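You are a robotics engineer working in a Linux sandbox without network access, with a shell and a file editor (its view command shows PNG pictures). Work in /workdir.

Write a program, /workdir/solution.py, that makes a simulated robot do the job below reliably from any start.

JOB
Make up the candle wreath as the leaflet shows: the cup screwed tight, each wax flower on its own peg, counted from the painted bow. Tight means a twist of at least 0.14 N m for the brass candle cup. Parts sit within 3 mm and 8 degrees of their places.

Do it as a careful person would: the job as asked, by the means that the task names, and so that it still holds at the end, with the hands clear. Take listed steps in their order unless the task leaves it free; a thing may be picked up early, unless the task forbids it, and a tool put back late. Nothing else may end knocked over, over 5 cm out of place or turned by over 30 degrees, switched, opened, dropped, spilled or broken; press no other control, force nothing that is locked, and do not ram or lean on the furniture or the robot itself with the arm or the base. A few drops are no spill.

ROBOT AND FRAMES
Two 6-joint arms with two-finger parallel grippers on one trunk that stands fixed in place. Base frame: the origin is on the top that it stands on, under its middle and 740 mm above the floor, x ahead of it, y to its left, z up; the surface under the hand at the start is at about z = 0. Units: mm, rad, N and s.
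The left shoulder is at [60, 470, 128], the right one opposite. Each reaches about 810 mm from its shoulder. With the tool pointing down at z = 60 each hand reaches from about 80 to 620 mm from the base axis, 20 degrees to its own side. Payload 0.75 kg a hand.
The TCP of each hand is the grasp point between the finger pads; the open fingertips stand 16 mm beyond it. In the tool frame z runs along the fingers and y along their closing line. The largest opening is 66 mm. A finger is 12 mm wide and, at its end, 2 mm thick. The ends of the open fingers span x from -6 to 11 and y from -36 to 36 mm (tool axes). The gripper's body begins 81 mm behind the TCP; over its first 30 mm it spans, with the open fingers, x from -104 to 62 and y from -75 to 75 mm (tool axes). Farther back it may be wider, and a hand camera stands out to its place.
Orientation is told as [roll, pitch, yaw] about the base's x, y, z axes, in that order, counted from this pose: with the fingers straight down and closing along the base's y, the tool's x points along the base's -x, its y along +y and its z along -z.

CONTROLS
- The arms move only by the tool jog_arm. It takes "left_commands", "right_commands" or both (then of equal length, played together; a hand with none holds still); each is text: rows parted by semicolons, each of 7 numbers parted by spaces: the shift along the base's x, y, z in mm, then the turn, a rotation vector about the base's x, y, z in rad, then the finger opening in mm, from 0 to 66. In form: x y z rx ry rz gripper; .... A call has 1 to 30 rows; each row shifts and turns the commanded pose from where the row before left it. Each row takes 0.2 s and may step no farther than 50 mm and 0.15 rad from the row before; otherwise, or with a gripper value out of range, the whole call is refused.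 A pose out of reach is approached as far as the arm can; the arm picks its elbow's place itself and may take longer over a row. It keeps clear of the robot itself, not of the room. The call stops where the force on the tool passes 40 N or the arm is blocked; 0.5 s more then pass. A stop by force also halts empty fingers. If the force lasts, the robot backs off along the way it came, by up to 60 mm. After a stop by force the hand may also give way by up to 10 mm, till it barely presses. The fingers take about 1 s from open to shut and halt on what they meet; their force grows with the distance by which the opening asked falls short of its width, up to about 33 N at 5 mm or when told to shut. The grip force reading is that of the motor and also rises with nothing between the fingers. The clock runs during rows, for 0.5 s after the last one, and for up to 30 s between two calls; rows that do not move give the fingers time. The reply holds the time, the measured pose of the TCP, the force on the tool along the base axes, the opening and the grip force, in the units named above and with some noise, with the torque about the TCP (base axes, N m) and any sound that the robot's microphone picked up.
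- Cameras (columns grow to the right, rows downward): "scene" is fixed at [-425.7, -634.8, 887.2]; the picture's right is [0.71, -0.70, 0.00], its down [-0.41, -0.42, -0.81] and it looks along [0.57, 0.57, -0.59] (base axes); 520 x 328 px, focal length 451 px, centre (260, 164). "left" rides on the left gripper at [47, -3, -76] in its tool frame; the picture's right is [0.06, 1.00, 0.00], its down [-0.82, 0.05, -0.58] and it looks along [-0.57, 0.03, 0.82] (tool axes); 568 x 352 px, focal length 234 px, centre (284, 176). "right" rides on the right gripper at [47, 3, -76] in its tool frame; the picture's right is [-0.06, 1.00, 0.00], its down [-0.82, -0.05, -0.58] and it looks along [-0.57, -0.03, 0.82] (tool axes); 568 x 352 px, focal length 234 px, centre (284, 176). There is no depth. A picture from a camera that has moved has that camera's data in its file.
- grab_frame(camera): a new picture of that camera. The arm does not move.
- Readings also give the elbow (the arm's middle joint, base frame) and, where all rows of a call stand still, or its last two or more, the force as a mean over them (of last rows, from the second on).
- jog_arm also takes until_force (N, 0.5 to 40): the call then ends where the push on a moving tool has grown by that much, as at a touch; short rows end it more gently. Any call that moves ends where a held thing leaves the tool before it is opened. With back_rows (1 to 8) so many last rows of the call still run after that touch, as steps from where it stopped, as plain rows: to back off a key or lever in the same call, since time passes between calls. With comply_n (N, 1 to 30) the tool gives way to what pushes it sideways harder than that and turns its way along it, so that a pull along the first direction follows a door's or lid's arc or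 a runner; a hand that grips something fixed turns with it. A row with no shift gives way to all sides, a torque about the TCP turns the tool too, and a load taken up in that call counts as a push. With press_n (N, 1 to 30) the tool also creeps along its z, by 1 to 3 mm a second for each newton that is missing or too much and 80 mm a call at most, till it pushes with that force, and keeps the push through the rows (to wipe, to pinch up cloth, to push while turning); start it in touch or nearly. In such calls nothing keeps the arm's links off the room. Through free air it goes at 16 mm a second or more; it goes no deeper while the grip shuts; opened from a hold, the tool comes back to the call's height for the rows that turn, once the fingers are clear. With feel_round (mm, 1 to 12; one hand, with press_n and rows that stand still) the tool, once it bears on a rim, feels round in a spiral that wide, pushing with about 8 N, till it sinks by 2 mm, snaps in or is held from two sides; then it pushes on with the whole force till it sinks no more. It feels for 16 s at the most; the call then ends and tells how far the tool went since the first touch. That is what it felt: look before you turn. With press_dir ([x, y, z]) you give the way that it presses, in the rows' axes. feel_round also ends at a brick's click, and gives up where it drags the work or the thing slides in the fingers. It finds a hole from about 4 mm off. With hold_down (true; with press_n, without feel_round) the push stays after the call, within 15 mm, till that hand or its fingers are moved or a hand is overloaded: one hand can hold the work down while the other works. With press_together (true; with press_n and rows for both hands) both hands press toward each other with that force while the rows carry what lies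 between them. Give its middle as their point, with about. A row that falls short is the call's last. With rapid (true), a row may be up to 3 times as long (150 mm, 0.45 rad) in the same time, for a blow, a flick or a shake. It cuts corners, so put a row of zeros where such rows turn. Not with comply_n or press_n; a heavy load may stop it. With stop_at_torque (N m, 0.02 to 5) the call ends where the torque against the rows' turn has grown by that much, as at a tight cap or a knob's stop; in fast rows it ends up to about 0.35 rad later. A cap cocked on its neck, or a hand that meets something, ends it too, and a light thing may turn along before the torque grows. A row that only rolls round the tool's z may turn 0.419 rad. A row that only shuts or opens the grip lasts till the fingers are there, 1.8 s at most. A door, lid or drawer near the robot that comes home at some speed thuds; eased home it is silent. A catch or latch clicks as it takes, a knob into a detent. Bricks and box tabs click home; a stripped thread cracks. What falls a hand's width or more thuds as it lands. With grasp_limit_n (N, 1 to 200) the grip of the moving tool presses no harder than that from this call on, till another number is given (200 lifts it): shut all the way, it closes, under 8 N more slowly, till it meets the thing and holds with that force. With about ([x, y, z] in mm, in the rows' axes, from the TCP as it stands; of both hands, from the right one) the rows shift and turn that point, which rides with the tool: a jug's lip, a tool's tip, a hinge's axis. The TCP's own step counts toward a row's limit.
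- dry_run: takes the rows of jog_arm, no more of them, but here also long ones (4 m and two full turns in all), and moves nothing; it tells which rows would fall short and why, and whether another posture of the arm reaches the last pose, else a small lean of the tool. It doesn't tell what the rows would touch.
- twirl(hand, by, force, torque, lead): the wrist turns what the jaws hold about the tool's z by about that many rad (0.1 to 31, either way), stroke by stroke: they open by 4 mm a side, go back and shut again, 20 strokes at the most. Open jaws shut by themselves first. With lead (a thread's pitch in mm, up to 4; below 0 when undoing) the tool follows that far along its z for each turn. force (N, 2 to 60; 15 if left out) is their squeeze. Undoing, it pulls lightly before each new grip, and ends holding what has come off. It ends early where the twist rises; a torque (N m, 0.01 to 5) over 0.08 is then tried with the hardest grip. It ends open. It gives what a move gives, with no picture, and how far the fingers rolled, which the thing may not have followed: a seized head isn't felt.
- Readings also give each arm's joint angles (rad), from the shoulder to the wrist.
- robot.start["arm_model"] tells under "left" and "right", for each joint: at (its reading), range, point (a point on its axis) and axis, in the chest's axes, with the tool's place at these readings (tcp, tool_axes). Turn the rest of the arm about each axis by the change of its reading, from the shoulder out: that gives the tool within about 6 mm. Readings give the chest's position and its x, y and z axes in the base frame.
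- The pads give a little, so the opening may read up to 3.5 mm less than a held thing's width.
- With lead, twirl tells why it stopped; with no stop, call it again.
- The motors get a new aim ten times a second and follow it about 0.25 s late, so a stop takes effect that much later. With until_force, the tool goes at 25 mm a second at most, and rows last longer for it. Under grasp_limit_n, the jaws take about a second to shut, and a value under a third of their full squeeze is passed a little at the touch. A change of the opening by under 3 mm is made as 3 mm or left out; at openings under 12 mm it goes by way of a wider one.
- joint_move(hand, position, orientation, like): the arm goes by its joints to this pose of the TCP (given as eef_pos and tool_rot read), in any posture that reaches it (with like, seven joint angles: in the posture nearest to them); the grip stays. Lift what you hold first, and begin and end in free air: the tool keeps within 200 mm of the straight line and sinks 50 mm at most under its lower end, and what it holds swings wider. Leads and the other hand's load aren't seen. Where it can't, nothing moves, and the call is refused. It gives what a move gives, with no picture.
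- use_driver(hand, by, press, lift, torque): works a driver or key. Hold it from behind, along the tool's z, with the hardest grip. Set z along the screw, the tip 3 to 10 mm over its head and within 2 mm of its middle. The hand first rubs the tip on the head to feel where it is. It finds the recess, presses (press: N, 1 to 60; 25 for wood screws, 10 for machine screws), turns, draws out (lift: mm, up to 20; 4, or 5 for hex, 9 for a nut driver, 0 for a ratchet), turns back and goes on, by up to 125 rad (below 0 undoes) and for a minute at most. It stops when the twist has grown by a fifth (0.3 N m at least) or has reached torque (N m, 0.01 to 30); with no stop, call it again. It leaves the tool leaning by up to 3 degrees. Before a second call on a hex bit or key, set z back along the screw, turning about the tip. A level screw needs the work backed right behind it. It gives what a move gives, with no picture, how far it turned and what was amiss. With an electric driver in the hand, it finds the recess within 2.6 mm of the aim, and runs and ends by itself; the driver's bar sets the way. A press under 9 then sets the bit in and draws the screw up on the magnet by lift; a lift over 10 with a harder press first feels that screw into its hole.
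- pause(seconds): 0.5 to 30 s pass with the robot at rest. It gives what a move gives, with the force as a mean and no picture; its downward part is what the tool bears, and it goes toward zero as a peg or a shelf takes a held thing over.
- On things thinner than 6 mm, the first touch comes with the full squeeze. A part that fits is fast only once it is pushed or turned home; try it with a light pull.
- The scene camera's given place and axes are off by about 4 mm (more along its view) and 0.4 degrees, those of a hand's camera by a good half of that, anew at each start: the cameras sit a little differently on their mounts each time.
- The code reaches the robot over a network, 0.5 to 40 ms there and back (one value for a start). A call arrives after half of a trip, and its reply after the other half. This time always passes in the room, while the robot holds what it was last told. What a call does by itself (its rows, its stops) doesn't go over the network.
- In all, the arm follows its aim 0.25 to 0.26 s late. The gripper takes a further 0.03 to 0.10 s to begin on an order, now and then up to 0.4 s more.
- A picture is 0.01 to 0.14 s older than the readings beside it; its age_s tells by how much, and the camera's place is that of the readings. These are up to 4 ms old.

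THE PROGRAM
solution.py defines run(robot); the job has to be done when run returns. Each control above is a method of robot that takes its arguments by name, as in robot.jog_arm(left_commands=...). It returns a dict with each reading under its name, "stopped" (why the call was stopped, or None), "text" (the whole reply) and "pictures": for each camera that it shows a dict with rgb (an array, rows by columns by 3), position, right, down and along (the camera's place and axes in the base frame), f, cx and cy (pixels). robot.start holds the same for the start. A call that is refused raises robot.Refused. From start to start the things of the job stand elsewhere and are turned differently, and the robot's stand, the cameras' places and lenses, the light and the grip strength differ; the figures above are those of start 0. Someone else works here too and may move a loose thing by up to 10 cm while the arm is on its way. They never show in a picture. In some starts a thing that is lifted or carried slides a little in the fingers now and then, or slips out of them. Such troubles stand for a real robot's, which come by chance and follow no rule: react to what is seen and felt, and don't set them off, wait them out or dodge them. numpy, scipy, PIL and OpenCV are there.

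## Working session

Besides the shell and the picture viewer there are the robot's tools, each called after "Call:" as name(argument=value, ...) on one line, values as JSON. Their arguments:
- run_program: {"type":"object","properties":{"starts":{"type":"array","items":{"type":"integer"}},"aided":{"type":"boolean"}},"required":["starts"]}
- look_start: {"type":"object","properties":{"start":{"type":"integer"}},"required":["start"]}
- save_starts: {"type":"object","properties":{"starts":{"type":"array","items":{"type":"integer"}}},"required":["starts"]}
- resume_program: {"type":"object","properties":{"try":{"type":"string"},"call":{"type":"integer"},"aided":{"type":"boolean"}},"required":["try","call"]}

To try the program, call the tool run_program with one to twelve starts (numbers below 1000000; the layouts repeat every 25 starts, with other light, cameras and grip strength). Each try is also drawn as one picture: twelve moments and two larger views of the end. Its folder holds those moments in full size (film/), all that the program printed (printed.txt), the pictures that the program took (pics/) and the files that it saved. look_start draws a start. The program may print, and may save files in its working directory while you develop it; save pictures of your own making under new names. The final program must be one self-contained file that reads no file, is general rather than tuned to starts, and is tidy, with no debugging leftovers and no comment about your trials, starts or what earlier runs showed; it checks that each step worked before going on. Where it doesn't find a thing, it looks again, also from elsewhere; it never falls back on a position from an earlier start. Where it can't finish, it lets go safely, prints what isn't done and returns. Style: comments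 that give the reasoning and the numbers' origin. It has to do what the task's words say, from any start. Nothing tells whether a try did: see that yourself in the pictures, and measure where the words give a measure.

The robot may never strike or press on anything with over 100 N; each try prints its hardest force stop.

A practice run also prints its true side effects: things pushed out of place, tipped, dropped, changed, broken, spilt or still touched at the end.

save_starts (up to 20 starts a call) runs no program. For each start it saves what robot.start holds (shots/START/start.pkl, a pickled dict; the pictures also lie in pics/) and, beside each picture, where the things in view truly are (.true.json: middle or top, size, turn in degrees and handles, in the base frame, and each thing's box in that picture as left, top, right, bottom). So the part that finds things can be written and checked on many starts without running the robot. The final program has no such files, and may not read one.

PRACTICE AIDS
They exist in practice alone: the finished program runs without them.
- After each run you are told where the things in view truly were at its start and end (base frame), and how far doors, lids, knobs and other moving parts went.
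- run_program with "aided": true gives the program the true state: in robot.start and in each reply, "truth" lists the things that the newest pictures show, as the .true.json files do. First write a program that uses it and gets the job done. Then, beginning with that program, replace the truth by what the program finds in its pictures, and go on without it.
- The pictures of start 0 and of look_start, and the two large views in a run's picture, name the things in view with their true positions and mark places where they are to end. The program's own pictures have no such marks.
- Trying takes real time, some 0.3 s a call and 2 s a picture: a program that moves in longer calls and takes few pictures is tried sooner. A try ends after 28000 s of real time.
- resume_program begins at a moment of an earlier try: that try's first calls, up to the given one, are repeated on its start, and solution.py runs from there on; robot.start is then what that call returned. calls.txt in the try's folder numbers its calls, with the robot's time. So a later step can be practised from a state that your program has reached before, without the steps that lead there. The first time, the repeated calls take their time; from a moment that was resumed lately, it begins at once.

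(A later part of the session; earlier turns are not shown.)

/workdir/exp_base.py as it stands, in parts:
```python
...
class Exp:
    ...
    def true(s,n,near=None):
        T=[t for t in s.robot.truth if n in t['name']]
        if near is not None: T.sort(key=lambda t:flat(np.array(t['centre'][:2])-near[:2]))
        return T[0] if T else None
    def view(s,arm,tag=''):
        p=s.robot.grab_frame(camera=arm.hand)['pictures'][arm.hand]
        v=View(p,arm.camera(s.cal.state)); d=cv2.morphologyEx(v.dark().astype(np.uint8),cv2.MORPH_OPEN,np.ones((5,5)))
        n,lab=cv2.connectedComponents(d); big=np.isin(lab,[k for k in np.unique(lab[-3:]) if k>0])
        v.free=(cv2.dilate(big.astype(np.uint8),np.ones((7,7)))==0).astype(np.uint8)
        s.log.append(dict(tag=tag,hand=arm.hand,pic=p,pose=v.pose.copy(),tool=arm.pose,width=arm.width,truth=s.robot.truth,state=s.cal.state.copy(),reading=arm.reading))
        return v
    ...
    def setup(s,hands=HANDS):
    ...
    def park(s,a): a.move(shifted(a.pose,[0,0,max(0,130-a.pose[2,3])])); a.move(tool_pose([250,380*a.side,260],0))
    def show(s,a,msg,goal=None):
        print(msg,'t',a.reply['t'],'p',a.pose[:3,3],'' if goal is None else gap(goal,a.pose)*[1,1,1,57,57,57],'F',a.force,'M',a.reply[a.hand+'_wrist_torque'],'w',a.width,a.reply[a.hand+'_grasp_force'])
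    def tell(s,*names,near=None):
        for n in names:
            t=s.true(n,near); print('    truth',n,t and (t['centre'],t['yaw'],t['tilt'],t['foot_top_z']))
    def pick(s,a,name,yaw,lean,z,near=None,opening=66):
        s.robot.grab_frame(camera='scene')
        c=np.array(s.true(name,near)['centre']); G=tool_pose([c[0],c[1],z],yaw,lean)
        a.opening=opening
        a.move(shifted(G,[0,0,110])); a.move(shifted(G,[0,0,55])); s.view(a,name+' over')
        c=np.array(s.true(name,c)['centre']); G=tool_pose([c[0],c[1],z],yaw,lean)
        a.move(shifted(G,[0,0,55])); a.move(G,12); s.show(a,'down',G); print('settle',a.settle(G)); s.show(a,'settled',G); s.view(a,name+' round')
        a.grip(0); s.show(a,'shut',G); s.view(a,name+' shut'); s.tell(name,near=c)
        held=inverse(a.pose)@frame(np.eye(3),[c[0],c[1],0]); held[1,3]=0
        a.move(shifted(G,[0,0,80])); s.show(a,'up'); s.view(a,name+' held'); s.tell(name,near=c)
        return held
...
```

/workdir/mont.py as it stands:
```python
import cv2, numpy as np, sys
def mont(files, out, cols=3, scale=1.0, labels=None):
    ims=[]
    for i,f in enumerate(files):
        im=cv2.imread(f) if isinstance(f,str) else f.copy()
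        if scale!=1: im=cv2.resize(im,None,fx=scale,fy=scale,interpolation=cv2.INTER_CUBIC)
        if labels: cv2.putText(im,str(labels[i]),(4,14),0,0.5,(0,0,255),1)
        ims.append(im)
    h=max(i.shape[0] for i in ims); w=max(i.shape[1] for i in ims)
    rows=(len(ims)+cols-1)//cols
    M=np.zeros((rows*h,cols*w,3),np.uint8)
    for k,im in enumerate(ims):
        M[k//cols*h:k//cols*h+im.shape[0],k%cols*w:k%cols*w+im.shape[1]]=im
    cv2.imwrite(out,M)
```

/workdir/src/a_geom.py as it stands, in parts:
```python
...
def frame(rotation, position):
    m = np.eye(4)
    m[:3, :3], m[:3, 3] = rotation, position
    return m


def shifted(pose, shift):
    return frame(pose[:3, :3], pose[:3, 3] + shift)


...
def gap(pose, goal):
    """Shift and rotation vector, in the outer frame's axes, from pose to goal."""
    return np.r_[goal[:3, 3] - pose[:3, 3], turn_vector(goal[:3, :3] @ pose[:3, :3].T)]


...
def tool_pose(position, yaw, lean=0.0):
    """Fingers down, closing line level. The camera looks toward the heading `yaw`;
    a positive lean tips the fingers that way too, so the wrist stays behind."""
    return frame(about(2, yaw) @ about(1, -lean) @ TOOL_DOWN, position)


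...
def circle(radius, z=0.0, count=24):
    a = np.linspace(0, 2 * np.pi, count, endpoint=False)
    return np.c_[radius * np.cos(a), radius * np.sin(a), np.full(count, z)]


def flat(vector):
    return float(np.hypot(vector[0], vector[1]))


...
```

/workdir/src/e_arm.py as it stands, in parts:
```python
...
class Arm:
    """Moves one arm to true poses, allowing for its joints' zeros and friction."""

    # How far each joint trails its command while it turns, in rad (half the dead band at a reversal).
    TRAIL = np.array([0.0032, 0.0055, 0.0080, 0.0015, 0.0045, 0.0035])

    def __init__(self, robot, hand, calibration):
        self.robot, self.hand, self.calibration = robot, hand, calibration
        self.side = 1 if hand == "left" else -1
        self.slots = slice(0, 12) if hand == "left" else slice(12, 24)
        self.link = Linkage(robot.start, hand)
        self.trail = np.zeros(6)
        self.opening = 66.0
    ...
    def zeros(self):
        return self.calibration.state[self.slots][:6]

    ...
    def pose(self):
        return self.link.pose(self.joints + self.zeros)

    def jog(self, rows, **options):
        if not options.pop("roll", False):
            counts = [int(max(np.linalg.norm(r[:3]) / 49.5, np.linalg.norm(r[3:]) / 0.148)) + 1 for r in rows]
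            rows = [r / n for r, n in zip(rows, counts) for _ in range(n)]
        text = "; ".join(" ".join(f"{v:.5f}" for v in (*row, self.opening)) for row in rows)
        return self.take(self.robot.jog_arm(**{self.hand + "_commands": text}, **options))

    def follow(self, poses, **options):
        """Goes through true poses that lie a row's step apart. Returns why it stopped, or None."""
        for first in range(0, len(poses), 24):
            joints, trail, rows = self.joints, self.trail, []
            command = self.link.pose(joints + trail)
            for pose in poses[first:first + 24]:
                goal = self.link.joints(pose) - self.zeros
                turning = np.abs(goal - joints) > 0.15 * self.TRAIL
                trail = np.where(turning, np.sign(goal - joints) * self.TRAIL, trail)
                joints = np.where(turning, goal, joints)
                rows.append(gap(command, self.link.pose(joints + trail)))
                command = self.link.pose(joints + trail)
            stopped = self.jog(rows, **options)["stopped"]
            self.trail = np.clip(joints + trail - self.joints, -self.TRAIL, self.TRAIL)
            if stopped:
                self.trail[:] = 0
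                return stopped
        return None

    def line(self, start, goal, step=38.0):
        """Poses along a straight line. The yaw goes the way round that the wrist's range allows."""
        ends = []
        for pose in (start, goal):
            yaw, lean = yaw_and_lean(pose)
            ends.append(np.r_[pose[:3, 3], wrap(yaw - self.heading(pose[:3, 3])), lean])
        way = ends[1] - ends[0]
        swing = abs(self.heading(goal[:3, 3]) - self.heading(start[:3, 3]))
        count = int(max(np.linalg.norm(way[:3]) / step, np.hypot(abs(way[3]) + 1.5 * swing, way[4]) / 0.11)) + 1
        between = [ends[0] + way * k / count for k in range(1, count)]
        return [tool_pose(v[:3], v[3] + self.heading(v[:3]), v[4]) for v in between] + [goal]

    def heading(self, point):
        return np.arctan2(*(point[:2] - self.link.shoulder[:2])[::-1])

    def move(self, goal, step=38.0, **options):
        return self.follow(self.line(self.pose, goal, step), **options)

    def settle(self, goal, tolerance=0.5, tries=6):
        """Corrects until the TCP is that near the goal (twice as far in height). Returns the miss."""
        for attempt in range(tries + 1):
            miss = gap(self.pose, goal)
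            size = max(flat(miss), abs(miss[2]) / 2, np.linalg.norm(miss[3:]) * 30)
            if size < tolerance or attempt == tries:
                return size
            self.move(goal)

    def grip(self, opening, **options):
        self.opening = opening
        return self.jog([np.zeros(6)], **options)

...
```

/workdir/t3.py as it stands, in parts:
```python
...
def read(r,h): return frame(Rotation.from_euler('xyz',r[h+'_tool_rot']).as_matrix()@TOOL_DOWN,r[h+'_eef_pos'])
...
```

View /workdir/v/m.png

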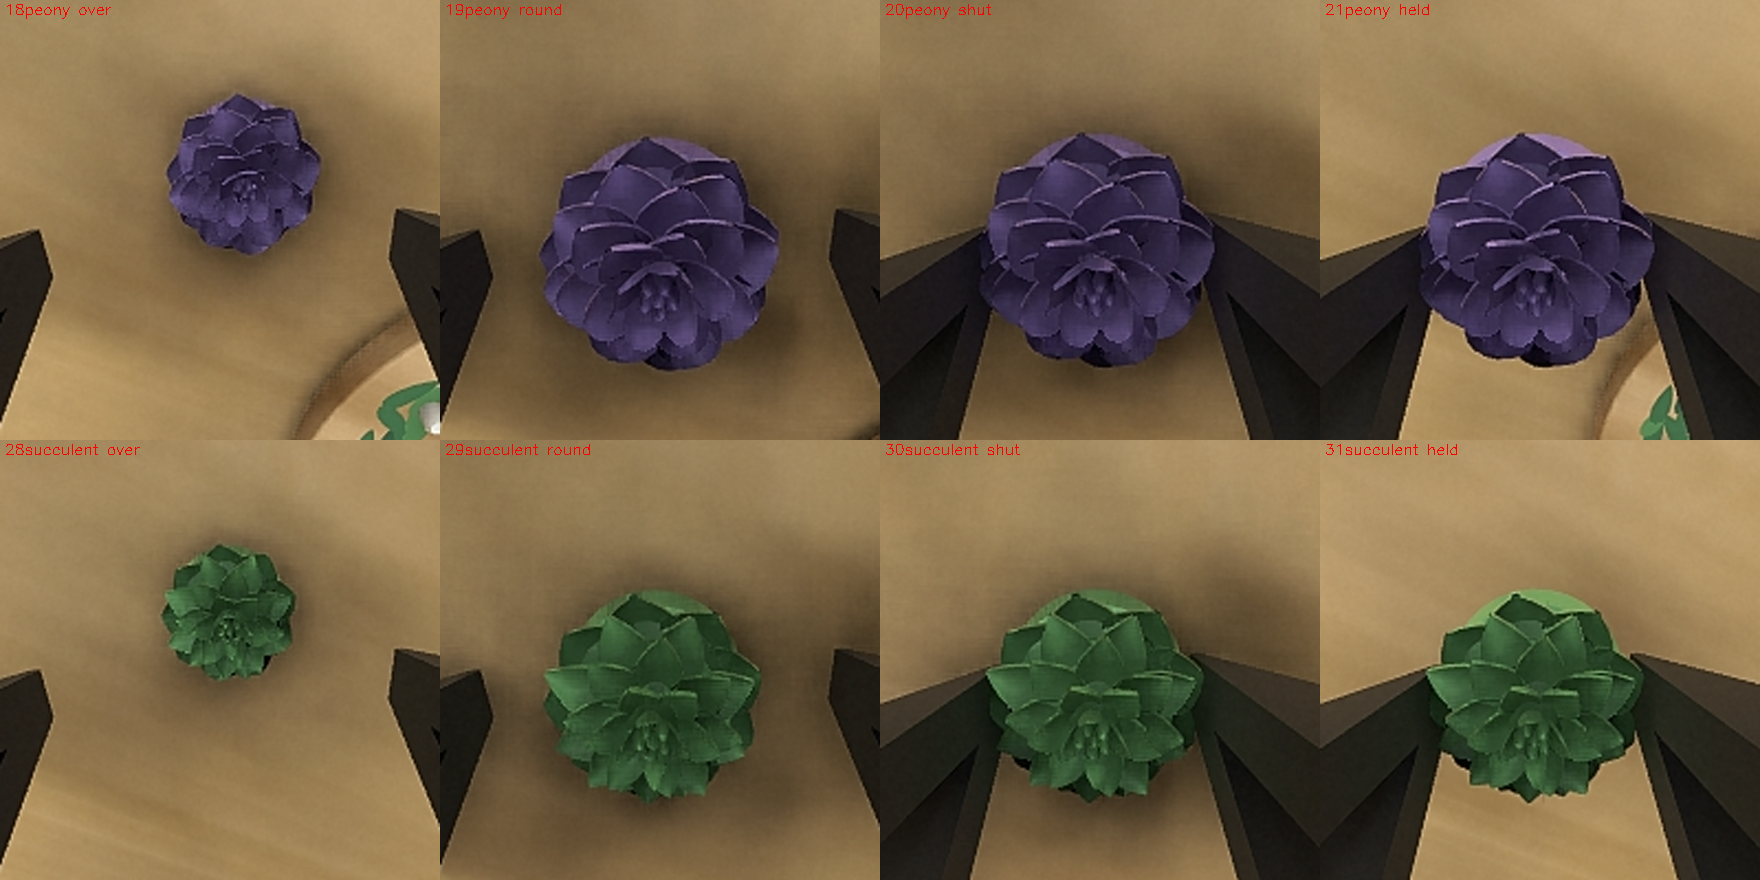

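```bash
cd /workdir; cat lib0.py; ls shots/0 shots/0/pics; python3 - <<'E'
import json,glob,numpy as np
for s in range(25):
    T={}
    for f in glob.glob(f'shots/{s}/pics/*.true.json'):
        d=json.load(open(f)); d=d if isinstance(d,list) else d.get('things',d)
        for t in d: T[(t['name'],tuple(t.get('centre',t.get('middle'))))]=t
    P=[(n,np.array(c)) for (n,c) in T if n.startswith(('wreath','pillar','china','brass')) and 'board' not in n]
    O=[(n,c,T[n,c].get('size')) for (n,c) in T if not n.startswith(('wreath','pillar','china','brass'))]
    lf=[c for n,c,_ in O if 'leaflet' in n][0]; b=[c for (n,c) in T if 'board' in n][0]
    out=f'{s} n={len(P)} board {b[:2]} leaf {lf[:2]} '
    near=[(round(lf[0]-96-c[0]),n.split()[-1]) for n,c in P if abs(c[1]-lf[1])<260 and lf[0]-96-c[0]<90]
    up=[(n,c,sz) for n,c,sz in O if 'leaflet' not in n]
    d=sorted([(round(np.hypot(*(c[:2]-np.array(o[:2])))),n.split()[-1],on) for n,c in P for on,o,_ in up])[:1]
    print(out,near,d,[ (n,c[:2]) for n,c,_ in up if 'tall' in n])
    if s==7: print(up)
E
```

```text
import pickle, numpy as np, cv2
from scipy.spatial.transform import Rotation as Rot
from scipy.optimize import least_squares
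from mont import mont
np.set_printoptions(precision=2,suppress=True,linewidth=170)
R0=np.diag([-1.,1,-1])
def rmat(rpy): return Rot.from_euler('xyz',rpy).as_matrix()@R0
def rv(v): return Rot.from_rotvec(v).as_matrix()
def lg(R): return Rot.from_matrix(R).as_rotvec()
def cam(p):
    R=np.stack([p['right'],p['down'],p['along']],1); u,s,v=np.linalg.svd(R); return u@v,np.array(p['position'])
def proj(R,t,p,X):
    d=(X-t)@R; return np.stack([p['cx']+p['f']*d[...,0]/d[...,2],p['cy']+p['f']*d[...,1]/d[...,2]],-1)-.5
def fk(am,q):
    R=np.eye(3);t=np.zeros(3)
    for j in range(7):
        a=np.array(am['axis'][j]);
        if not a.any(): continue
        Rj=rv(a/np.linalg.norm(a)*(q[j]-am['at'][j]));pj=np.array(am['point'][j])
        t=t+R@(pj-Rj@pj);R=R@Rj
    return R@np.array(am['tool_axes']).T,t+R@np.array(am['tcp'])+[0,0,128]
J6=[0,1,3,4,5,6]
def jac(am,q):
    R=np.eye(3);t=np.zeros(3);ax=[];pt=[]
    for j in J6:
        a=np.array(am['axis'][j]);a=a/np.linalg.norm(a);pj=np.array(am['point'][j])
        ax.append(R@a);pt.append(t+R@pj)
        Rj=rv(a*(q[j]-am['at'][j])); t=t+R@(pj-Rj@pj);R=R@Rj
    p=t+R@np.array(am['tcp'])
    return np.array([np.r_[np.cross(a,p-c),a] for a,c in zip(ax,pt)]).T
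shots/0:
pics
start.pkl

shots/0/pics:
000_left.json
000_left.png
000_left.true.json
000_right.json
000_right.png
000_right.true.json
000_scene.json
000_scene.png
000_scene.true.json
0 n=12 board (354.0, 106.0) leaf (579.0, 53.0)  [(65, 'succulent')] [] []
1 n=12 board (272.0, 52.0) leaf (529.0, 135.0)  [(77, 'daisy')] [(180, 'peony', 'tall upright')] [('tall upright', (365.0, -537.0))]Traceback (most recent call last):
  File "<stdin>", line 9, in <module>
IndexError: list index out of range
```

```bash
cd /workdir; python3 -c "
from mont import mont
S=[0,2,3,5,8,11,13,16,19,21,22,24]
mont([f'shots/{s}/pics/000_scene.png' for s in S],'v/m.png',3,1.1,S)
"
```

```text
(no output)
```

View /workdir/v/m.png

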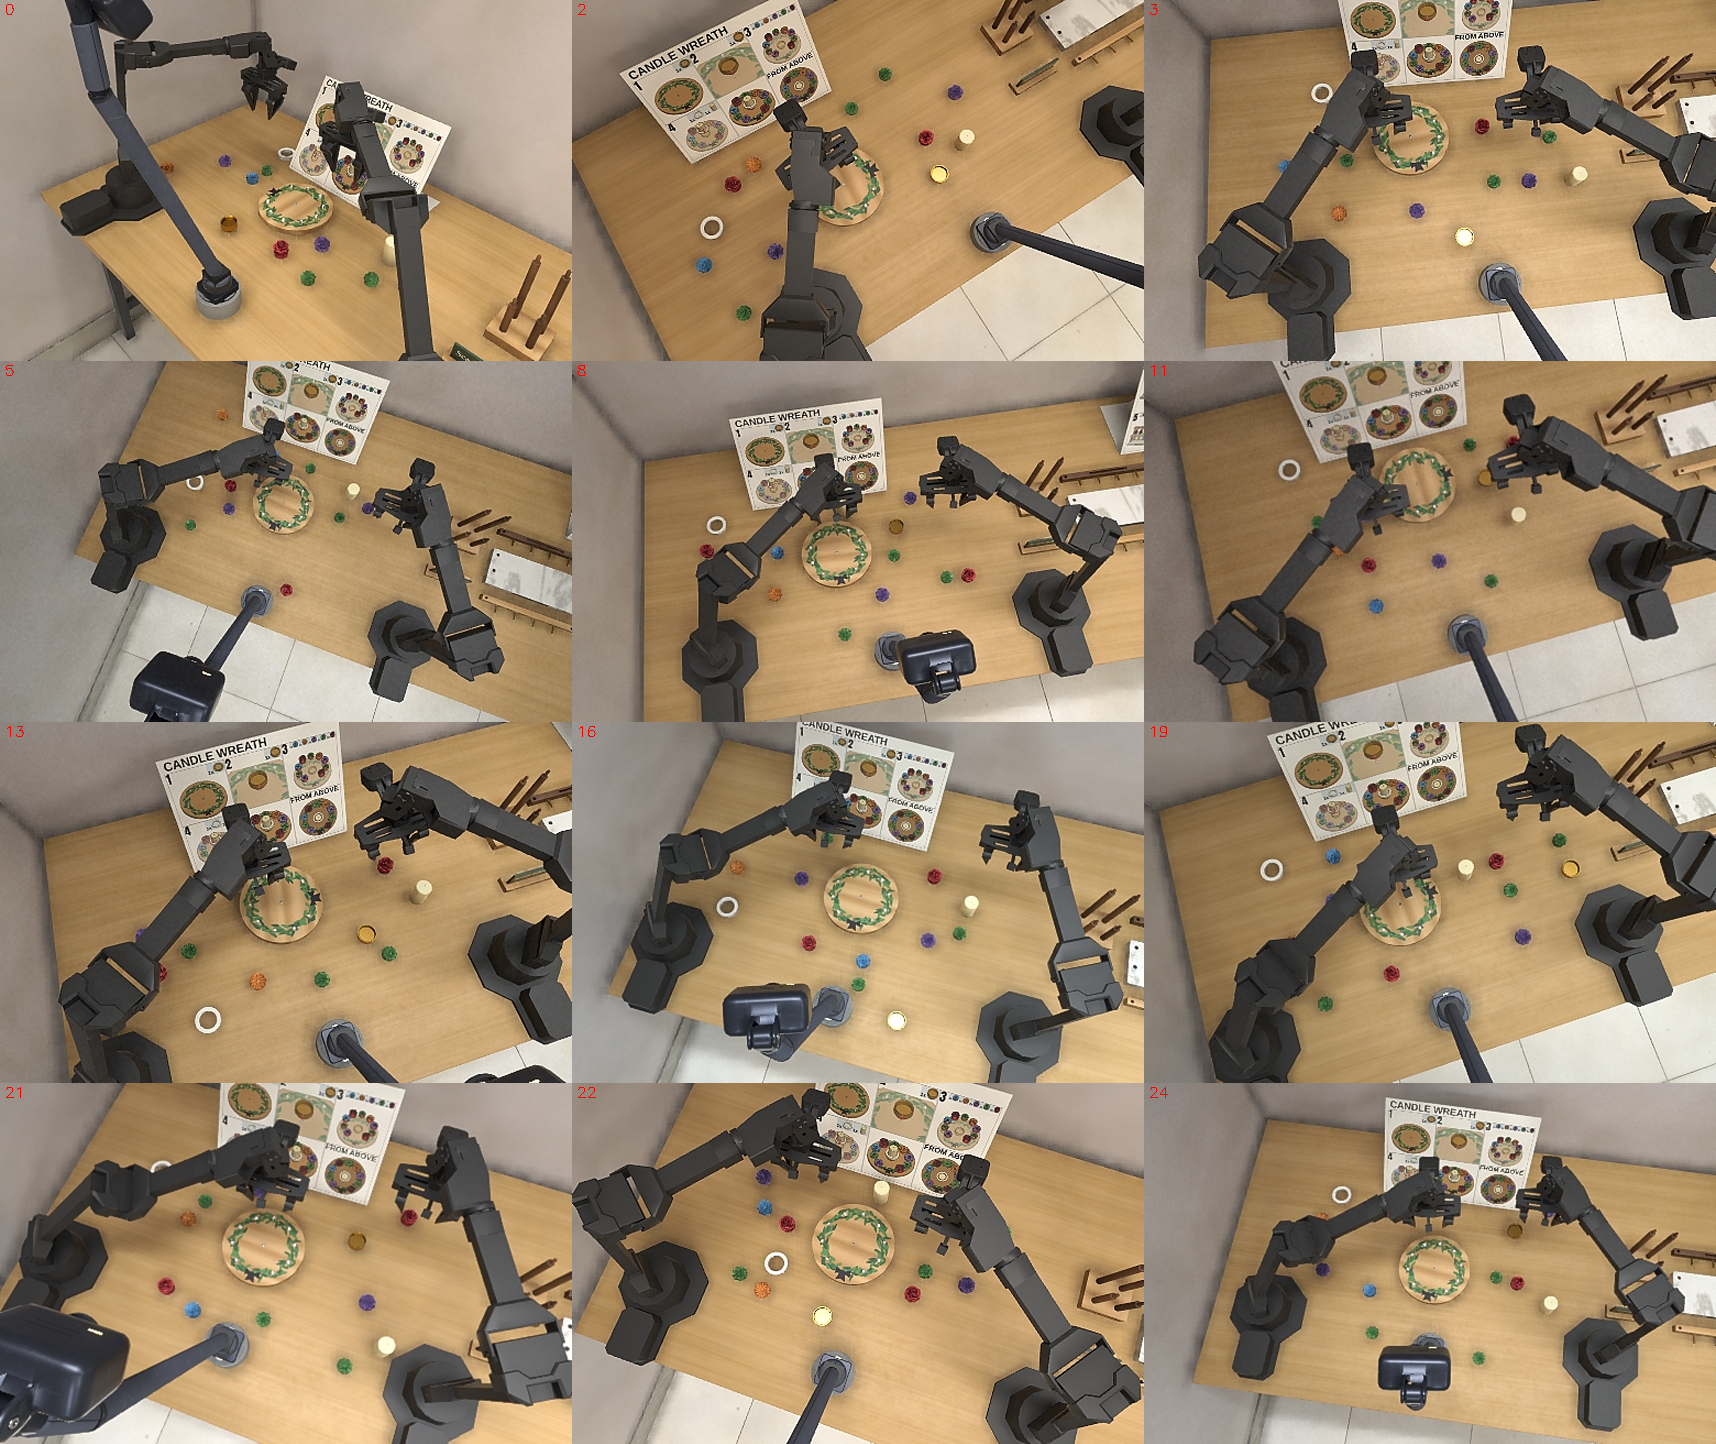

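```bash
cd /workdir; cat > truths.py <<'E'
import json,glob,numpy as np
def truth(s):
    T={}
    for f in glob.glob(f'shots/{s}/pics/*.true.json'):
        d=json.load(open(f)); d=d if isinstance(d,list) else d.get('things',d)
        for t in d: T[(t['name'],tuple(t.get('centre',t.get('middle'))))]=t
    return T
E
python3 - <<'E'
from truths import *
for s in range(25):
    T=truth(s)
    P=[(n,np.array(c)) for (n,c) in T if n.startswith(('wreath','pillar','china','brass')) and 'board' not in n]
    O=[(n,c,T[n,c].get('size')) for (n,c) in T if not n.startswith(('wreath','pillar','china','brass'))]
    lf=([c for n,c,_ in O if 'leaflet' in n]+[(999,0)])[0]; b=([c for (n,c) in T if 'board' in n]+[(0,0)])[0]
    out=f'{s} n={len(P)} board {b[:2]} leaf {lf[:2]} '
    near=[(round(lf[0]-96-c[0]),n.split()[-1]) for n,c in P if abs(c[1]-lf[1])<260 and lf[0]-96-c[0]<90]
    up=[(n,c,sz) for n,c,sz in O if 'leaflet' not in n]
    d=sorted([(round(np.hypot(*(c[:2]-np.array(o[:2])))),n.split()[-1],on) for n,c in P for on,o,_ in up])[:1]
    print(out,near,d,[ (c[:2]) for n,c,_ in up if 'tall' in n], 'cup',[tuple(c[:2].astype(int).tolist()) for n,c in P if 'cup' in n], 'ring',[tuple(c[:2].astype(int).tolist()) for n,c in P if 'ring' in n],'candle',[tuple(c[:2].astype(int).tolist()) for n,c in P if 'pillar' in n])
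    if s==8: print(up)
E
```

```text
0 n=12 board (354.0, 106.0) leaf (579.0, 53.0)  [(65, 'succulent')] [] [] cup [(174, 176)] ring [(532, 320)] candle [(379, -194)]
1 n=12 board (272.0, 52.0) leaf (529.0, 135.0)  [(77, 'daisy')] [(180, 'peony', 'tall upright')] [(365.0, -537.0)] cup [(343, -131)] ring [(422, 435)] candle [(167, -126)]
2 n=12 board (298.0, 253.0) leaf (999, 0)  [] [(223, 'peony', 'tall upright')] [(465.0, -393.0), (465.0, -337.0)] cup [(195, 27)] ring [(380, 595)] candle [(234, -73)]
3 n=12 board (406.0, 179.0) leaf (661.0, 103.0)  [] [(246, 'succulent', 'short upright')] [(465.0, -437.0)] cup [(124, 70)] ring [(566, 411)] candle [(243, -234)]
4 n=12 board (175.0, 37.0) leaf (531.0, 133.0)  [(63, 'peony'), (54, 'blossom')] [(273, 'candle', 'tall upright')] [(365.0, -537.0)] cup [(425, -174)] ring [(236, 253)] candle [(408, -267)]
5 n=12 board (333.0, 35.0) leaf (647.0, 61.0)  [(67, 'succulent'), (66, 'blossom')] [(203, 'cup', 'tall upright')] [(465.0, -537.0)] cup [(456, -334)] ring [(302, 346)] candle [(444, -167)]
6 n=12 board (277.0, -28.0) leaf (590.0, -33.0)  [(50, 'rose'), (55, 'succulent')] [(206, 'succulent', 'short upright')] [(415.0, -587.0)] cup [(127, -224)] ring [(344, 212)] candle [(336, -255)]
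7 n=12 board (308.0, 8.0) leaf (607.0, -40.0)  [(47, 'candle'), (47, 'cup')] [(300, 'cup', 'tall upright')] [(415.0, -587.0)] cup [(464, -291)] ring [(510, 382)] candle [(464, 51)]
8 n=12 board (310.0, 110.0) leaf (593.0, 135.0)  [(46, 'candle')] [(296, 'rose', 'short upright')] [(415.0, -487.0)] cup [(365, -80)] ring [(461, 458)] candle [(451, 67)]
[('tall upright', (415.0, -487.0, 107.0), [16.0, 16.0, 198.0]), ('short upright', (365.0, -487.0, 65.0), [16.0, 16.0, 114.0])]
9 n=11 board (351.0, 56.0) leaf (658.0, 48.0)  [(55, 'blossom')] [] [] cup [(161, -22)] ring [(418, 468)] candle [(527, -237)]
10 n=12 board (366.0, 72.0) leaf (653.0, -3.0)  [(50, 'blossom')] [] [] cup [(132, -9)] ring [(433, 368)] candle [(459, -269)]
11 n=12 board (416.0, 21.0) leaf (645.0, 53.0)  [(60, 'succulent')] [(275, 'rose', 'tall upright')] [(465.0, -537.0)] cup [(386, -163)] ring [(548, 347)] candle [(260, -206)]
12 n=12 board (329.0, 12.0) leaf (999, 0)  [] [(221, 'peony', 'tall upright')] [(415.0, -587.0), (415.0, -643.0)] cup [(442, -199)] ring [(313, 253)] candle [(296, -258)]
13 n=12 board (357.0, 23.0) leaf (601.0, 2.0)  [(66, 'blossom')] [(258, 'peony', 'tall upright')] [(415.0, -587.0)] cup [(217, -150)] ring [(136, 263)] candle [(274, -310)]
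14 n=12 board (268.0, 113.0) leaf (638.0, 153.0)  [(56, 'succulent'), (65, 'rose'), (65, 'peony')] [(275, 'cup', 'tall upright')] [(465.0, -437.0)] cup [(475, -162)] ring [(409, 390)] candle [(318, -148)]
15 n=12 board (387.0, 48.0) leaf (655.0, 6.0)  [(85, 'cup')] [] [] cup [(474, -121)] ring [(205, 64)] candle [(281, -336)]
16 n=12 board (310.0, 10.0) leaf (607.0, 73.0)  [(44, 'succulent'), (86, 'rose')] [(306, 'candle', 'short upright')] [(415.0, -587.0)] cup [(9, -165)] ring [(188, 359)] candle [(354, -281)]
17 n=11 board (335.0, 9.0) leaf (603.0, -3.0)  [] [(232, 'rose', 'tall upright')] [(415.0, -587.0)] cup [(284, -146)] ring [] candle [(573, -276)]
18 n=11 board (310.0, -46.0) leaf (580.0, 8.0)  [(89, 'peony')] [(223, 'succulent', 'short upright')] [(415.0, -587.0), (415.0, -643.0)] cup [(148, -347)] ring [(301, 165)] candle [(133, 30)]
19 n=12 board (281.0, 37.0) leaf (609.0, -11.0)  [(56, 'blossom')] [(184, 'succulent', 'short upright')] [(415.0, -587.0)] cup [(236, -405)] ring [(472, 326)] candle [(311, -143)]
20 n=12 board (381.0, 92.0) leaf (643.0, 15.0)  [] [] [] cup [(456, -123)] ring [(290, 373)] candle [(434, -198)]
21 n=12 board (260.0, 10.0) leaf (551.0, 12.0)  [(48, 'peony')] [(290, 'rose', 'tall upright')] [(365.0, -587.0)] cup [(351, -205)] ring [(374, 347)] candle [(116, -337)]
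22 n=11 board (310.0, 60.0) leaf (595.0, 40.0)  [(46, 'candle')] [(321, 'peony', 'tall upright')] [(415.0, -537.0)] cup [(114, 70)] ring [(200, 225)] candle [(453, 36)]
23 n=12 board (360.0, 60.0) leaf (633.0, -35.0)  [] [(228, 'peony', 'short upright')] [(465.0, -537.0)] cup [(136, -296)] ring [(446, 279)] candle [(237, -132)]
24 n=12 board (242.0, 19.0) leaf (565.0, -2.0)  [(64, 'rose'), (77, 'cup')] [(263, 'peony', 'tall upright')] [(365.0, -537.0), (365.0, -593.0)] cup [(392, -202)] ring [(440, 334)] candle [(173, -311)]
```

```bash
cd /workdir; python3 - <<'E'
s=open('src/e_arm.py').read()
a=s.index('    def follow('); b=s.index('    def line(')
s=s[:a]+'''    def follow(self, poses, **options):
        """Goes through true poses that lie a row's step apart. Returns why it stopped, or None."""
        return self.drive([self.link.joints(pose) - self.zeros for pose in poses], **options)

    def drive(self, path, **options):
        for first in range(0, len(path), 24):
            joints, trail, rows = self.joints, self.trail, []
            command = self.link.pose(joints + trail)
            for goal in path[first:first + 24]:
                turning = np.abs(goal - joints) > 0.0005
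                trail = np.where(turning, np.sign(goal - joints) * self.TRAIL, trail)
                joints = np.where(turning, goal, joints)
                rows.append(gap(command, self.link.pose(joints + trail)))
                command = self.link.pose(joints + trail)
            stopped = self.jog(rows, **options)["stopped"]
            self.trail = np.clip(joints + trail - self.joints, -self.TRAIL, self.TRAIL)
            if stopped:
                self.trail[:] = 0
                return stopped
        return None

    def fine_step(self, shift, level=False):
        """Joint turns that shift the TCP a little by the shoulder and the light wrist joints alone."""
        q = self.joints + self.zeros
        used = [3 if abs(np.sin(q[4])) > 0.5 else 0, 4] + ([] if level else [1])
        here = self.link.pose(q)[:3, 3]
        lever = np.array([(self.link.pose(q + np.eye(6)[j] * 1e-4)[:3, 3] - here) / 1e-4 for j in used]).T
        step = np.zeros(6)
        step[used] = np.linalg.solve(lever[:len(used)], shift[:len(used)])
        return step

'''+s[b:]
a=s.index('    def settle('); b=s.index('    def grip(')
s=s[:a]+'''    def settle(self, goal, tolerance=0.5, height=1.5, tries=8):
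        """Corrects until the TCP is that near the goal, sideways and in height. Returns the miss."""
        for attempt in range(tries + 1):
            miss = gap(self.pose, goal)
            coarse = flat(miss) > 5 or abs(miss[2]) > 12 or np.linalg.norm(miss[3:]) > 0.04
            if not coarse and flat(miss) < tolerance and abs(miss[2]) < height or attempt == tries:
                self.tries = attempt
                return miss
            if coarse:
                self.move(goal)
            else:
                self.drive([self.joints + self.fine_step(miss[:3], abs(miss[2]) < height)])

'''+s[b:]
s=s.replace('np.array([0.0032, 0.0055, 0.0080, 0.0015, 0.0045, 0.0035])','np.array([0.003, 0.009, 0.006, 0.0012, 0.0028, 0.0025])')
open('src/e_arm.py','w').write(s)
s=open('exp_base.py').read()
s=s.replace("print('settle',a.settle(G)); s.show(a,'settled',G)","print('settle',a.settle(G),a.tries); s.show(a,'settled',G)")
open('exp_base.py','w').write(s)
E
cat > exp.py <<'E'
def experiment(x):
    x.setup()
    a=x.arms['right']
    cyl=lambda r,h:np.r_[circle(r,0),circle(r,h)]
    def align(name,yaw,foot,lean=0):
        b=np.array(x.true('board')['centre']); G=tool_pose([b[0],b[1],foot-held[2,3]*-1+0],yaw,lean)
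        G=tool_pose([b[0],b[1],foot+grip_z],yaw,lean)
        a.move(shifted(G,[0,0,70])); a.move(shifted(G,[0,0,6]),12); a.settle(shifted(G,[0,0,3]))
        for k in range(2):
            x.view(a,name+' hover'); t=x.true(name); b=np.array(x.true('board')['centre']); d=b-t['centre']; d[2]=foot-t['foot_top_z'][0]
            G=frame(G[:3,:3],a.pose[:3,3]+d); print('off',d,'settle',a.settle(G),a.tries)
        x.view(a,name+' hover'); x.tell(name,'board'); return G
    def lower(name,G,depths):
        for h in depths:
            g=shifted(G,[0,0,-h]); a.drive([a.joints+a.fine_step(gap(a.pose,g)[:3])]); x.show(a,f'down {h}',g); x.view(a,name+' on'); x.tell(name)
    grip_z=26; held=x.pick(a,'cup',0.4,0,grip_z)
    B=x.cal.board; head=a.heading(B[:3,3]); yaw=head+2.7
    a.move(shifted(a.pose,[0,0,30])); G=align('cup',yaw,32)
    lower('cup',G,(3,6,9,10,11))
    def roll(total,step,**o):
        n=int(np.ceil(abs(total)/step)); z=a.link.pose(a.joints+a.trail)[:3,2]; q=a.joints[5]
        r=a.jog([np.r_[0,0,0,z*total/n]]*n,roll=True,**o); print('   rolled',round(a.joints[5]-q,3),'of',total,'q6',a.joints[5]); return r['stopped']
    for stroke in range(8):
        st=None
        for k in range(3):
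            st=roll(1.75,.3,stop_at_torque=.1); x.show(a,f'stroke {stroke} {k}',G); x.view(a,'cup tw'); x.tell('cup','board')
            if st: break
        if st: break
        a.grip(60); roll(-5.25,.4); G[2,3]=48; print('settle',a.settle(G),a.tries); a.grip(0); x.show(a,'regrip',G)
    for k in range(10):
        roll(.012,.012); a.jog([np.zeros(6)]*2); x.show(a,'nudge',G); x.view(a,'cup tw'); x.tell('cup','board')
    a.jog([np.zeros(6)]*8,press_n=10,press_dir=[0,0,-1]); x.show(a,'pressed',G)
    for k in range(6):
        roll(.02,.02); a.jog([np.zeros(6)]*2); x.show(a,'nudge',G); x.view(a,'cup tw'); x.tell('cup','board')
    a.jog([np.r_[0,0,10,0,0,0]]); x.show(a,'relaxed',G)
    a.grip(66); a.move(shifted(a.pose,[0,0,70])); x.view(a,'cup done'); x.tell('cup','board')
    x.park(a)
    a=x.arms['left']
    for name,grip_z,top in (('ring',18,50),('candle',70,56)):
        x.robot.grab_frame(camera='scene'); c=np.array(x.true(name)['centre'])
        a.move(shifted(a.pose,[0,0,60]))
        held=x.pick(a,name,a.heading(c)-.6*(name=='candle'),0,grip_z)
        a.move(shifted(a.pose,[0,0,40])); G=align(name,a.heading(B[:3,3]),top)
        for h in range(4,36,4):
            lower(name,G,[h])
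            if a.pose[2,3]-G[2,3]+h>4.5: break
        a.grip(66); x.show(a,'open',G); a.move(shifted(a.pose,[0,0,70])); x.view(a,name+' left'); x.tell(name,'cup','board')
E
cat src/a_geom.py src/b_view.py src/c_board.py src/e_arm.py exp_base.py exp.py > solution.py
```

```text
(no output)
```

Call:
run_program(starts=[7], aided=true)

```text
start 7: the program ran to its end; ended at 276 s after 309 calls; force stops 0; side effects: none; picture: runs/010_start7/film.png
truly, at the start (base frame, mm): wreath board middle [308.0, 8.0, 15.0], turned -88.0 degrees; wreath rose middle [147.0, 35.0, 20.0], turned -126.0 degrees; wreath succulent middle [348.0, -237.0, 15.0], turned 86.0 degrees; wreath peony middle [247.0, -161.0, 16.0], turned 34.0 degrees; wreath daisy middle [235.0, 215.0, 10.0], turned -41.0 degrees; wreath succulent middle [352.0, 160.0, 15.0], turned 49.0 degrees; wreath rose middle [77.0, -158.0, 20.0], turned 20.0 degrees; wreath blossom middle [107.0, 115.0, 12.0], turned -2.0 degrees; wreath succulent middle [208.0, -268.0, 15.0], turned 149.0 degrees; wreath peony middle [127.0, 310.0, 16.0], turned -68.0 degrees; pillar candle middle [464.0, 51.0, 39.0], turned -28.0 degrees; china drip ring middle [510.0, 382.0, 6.0], turned 122.0 degrees; brass candle cup middle [464.0, -291.0, 13.0], turned -164.0 degrees; candle wreath leaflet middle [607.0, -40.0, 133.0], turned -89.0 degrees; tall upright middle [415.0, -587.0, 107.0], turned -90.0 degrees; short upright middle [365.0, -587.0, 65.0], turned -90.0 degrees
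truly, at the end (base frame, mm): wreath board middle [319.0, -17.0, 15.0], turned 23.0 degrees; wreath rose middle [147.0, 35.0, 20.0], turned -126.0 degrees; wreath succulent middle [348.0, -237.0, 15.0], turned 86.0 degrees; wreath peony middle [247.0, -161.0, 16.0], turned 34.0 degrees; wreath succulent middle [352.0, 160.0, 15.0], turned 49.0 degrees; wreath rose middle [77.0, -158.0, 20.0], turned 20.0 degrees; wreath blossom middle [107.0, 115.0, 12.0], turned -2.0 degrees; wreath succulent middle [208.0, -268.0, 15.0], turned 149.0 degrees; wreath peony middle [127.0, 310.0, 16.0], turned -68.0 degrees; pillar candle middle [318.0, -16.0, 74.0], turned -9.0 degrees; china drip ring middle [318.0, -15.0, 53.0], turned 70.0 degrees; brass candle cup middle [319.0, -17.0, 34.0], turned 126.0 degrees; candle wreath leaflet middle [607.0, -40.0, 133.0], turned -89.0 degrees; tall upright middle [415.0, -587.0, 107.0], turned -90.0 degrees; header sign middle [240.0, -600.0, 31.0], turned -90.0 degrees; sign rest middle [240.0, -600.0, 8.0], turned -90.0 degrees
.1, -0.21, -0.01] w 36.6 21.9
    truth candle ([464.0, 51.0, 39.0], -28.0, 0, [0.0, 78.0])
   # 271 jog_arm 252.2 None ['left hand out of reach, approached as far as the arm can: row 2 (row 2: the arm is stretched; short by 17.0 mm and 0.0 rad)']
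up t 252.2 p [462.71  51.8  111.36]  F [-2.8  1.8 -1.7] M [-0.07, -0.23, 0.07] w 36.6 21.8
    truth candle ([463.0, 52.0, 81.0], -28.0, 0, [42.0, 120.0])
   # 274 jog_arm 255.4 None ['left hand out of reach, approached as far as the arm can: row 8 (row 8: the arm is stretched; short by 12.0 mm and 0.017 rad)']
off [ 0.  1. -3.] settle [ 0.28 -0.01  0.25  0.   -0.   -0.01] 6
off [0. 0. 0.] settle [ 0.    0.    0.    0.   -0.   -0.01] 0
    truth candle ([319.0, -17.0, 96.0], -9.0, 1, [56.0, 135.0])
    truth board ([319.0, -17.0, 15.0], 23.0, 0, [0.0, 29.0])
down 4 t 268.5 p [318.35 -14.3  126.17] [-0.48  1.32  2.49  0.4   0.18  0.38] F [-5.6 11.  -3.6] M [-0.1, 0.03, -0.02] w 36.6 21.7
    truth candle ([319.0, -15.0, 94.0], -9.0, 1, [55.0, 134.0])
down 8 t 269.3 p [319.39 -15.46 120.35] [0.56 0.16 0.66 0.61 0.16 0.36] F [-6.9 11.9 -3.7] M [-0.01, -0.11, -0.02] w 36.6 21.9
    truth candle ([320.0, -16.0, 88.0], -9.0, 1, [49.0, 128.0])
down 12 t 270.1 p [319.77 -15.94 116.75] [ 0.95 -0.31  1.07  0.51  0.1   0.32] F [ 2.6 -4.   1.8] M [0.24, 0.1, -0.01] w 36.6 22.0
    truth candle ([320.0, -16.0, 85.0], -9.0, 1, [45.0, 124.0])
down 16 t 270.9 p [319.16 -15.91 115.21] [ 0.34 -0.29  3.53  0.66  0.31  0.32] F [ 1.2 -2.7  3.1] M [0.21, -0.03, 0.0] w 36.6 21.6
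    truth candle ([319.0, -16.0, 83.0], -9.0, 2, [44.0, 123.0])
down 20 t 271.7 p [318.5  -15.9  106.47] [-0.33 -0.27 -1.21  1.56  0.92  0.29] F [-6.1 10.4 -2.2] M [-0.29, -0.29, 0.02] w 36.6 21.9
    truth candle ([319.0, -16.0, 74.0], -9.0, 1, [35.0, 114.0])
down 24 t 272.4 p [318.48 -15.99 106.36] [-0.34 -0.37  2.67  1.78  0.98  0.31] F [-6.9  9.2  3.7] M [-0.13, -0.1, -0.02] w 36.6 22.0
    truth candle ([319.0, -16.0, 74.0], -9.0, 1, [35.0, 114.0])
down 28 t 273.3 p [318.38 -16.09 106.07] [-0.45 -0.47  6.38  1.81  0.93  0.25] F [ 1.8 -2.5 15. ] M [0.18, -0.04, -0.01] w 36.6 22.3
    truth candle ([319.0, -16.0, 74.0], -9.0, 1, [35.0, 113.0])
open t 274.5 p [318.03 -15.15  94.34] [ -0.79   0.47 -33.35   2.92   1.52   0.25] F [-0.2  0.   2.3] M [0.07, -0.05, 0.01] w 65.9 0.0
    truth candle ([318.0, -16.0, 74.0], -9.0, 0, [35.0, 113.0])
    truth cup ([319.0, -17.0, 34.0], 126.0, 0, [21.0, 47.0])
    truth board ([319.0, -17.0, 15.0], 23.0, 0, [0.0, 29.0])
```

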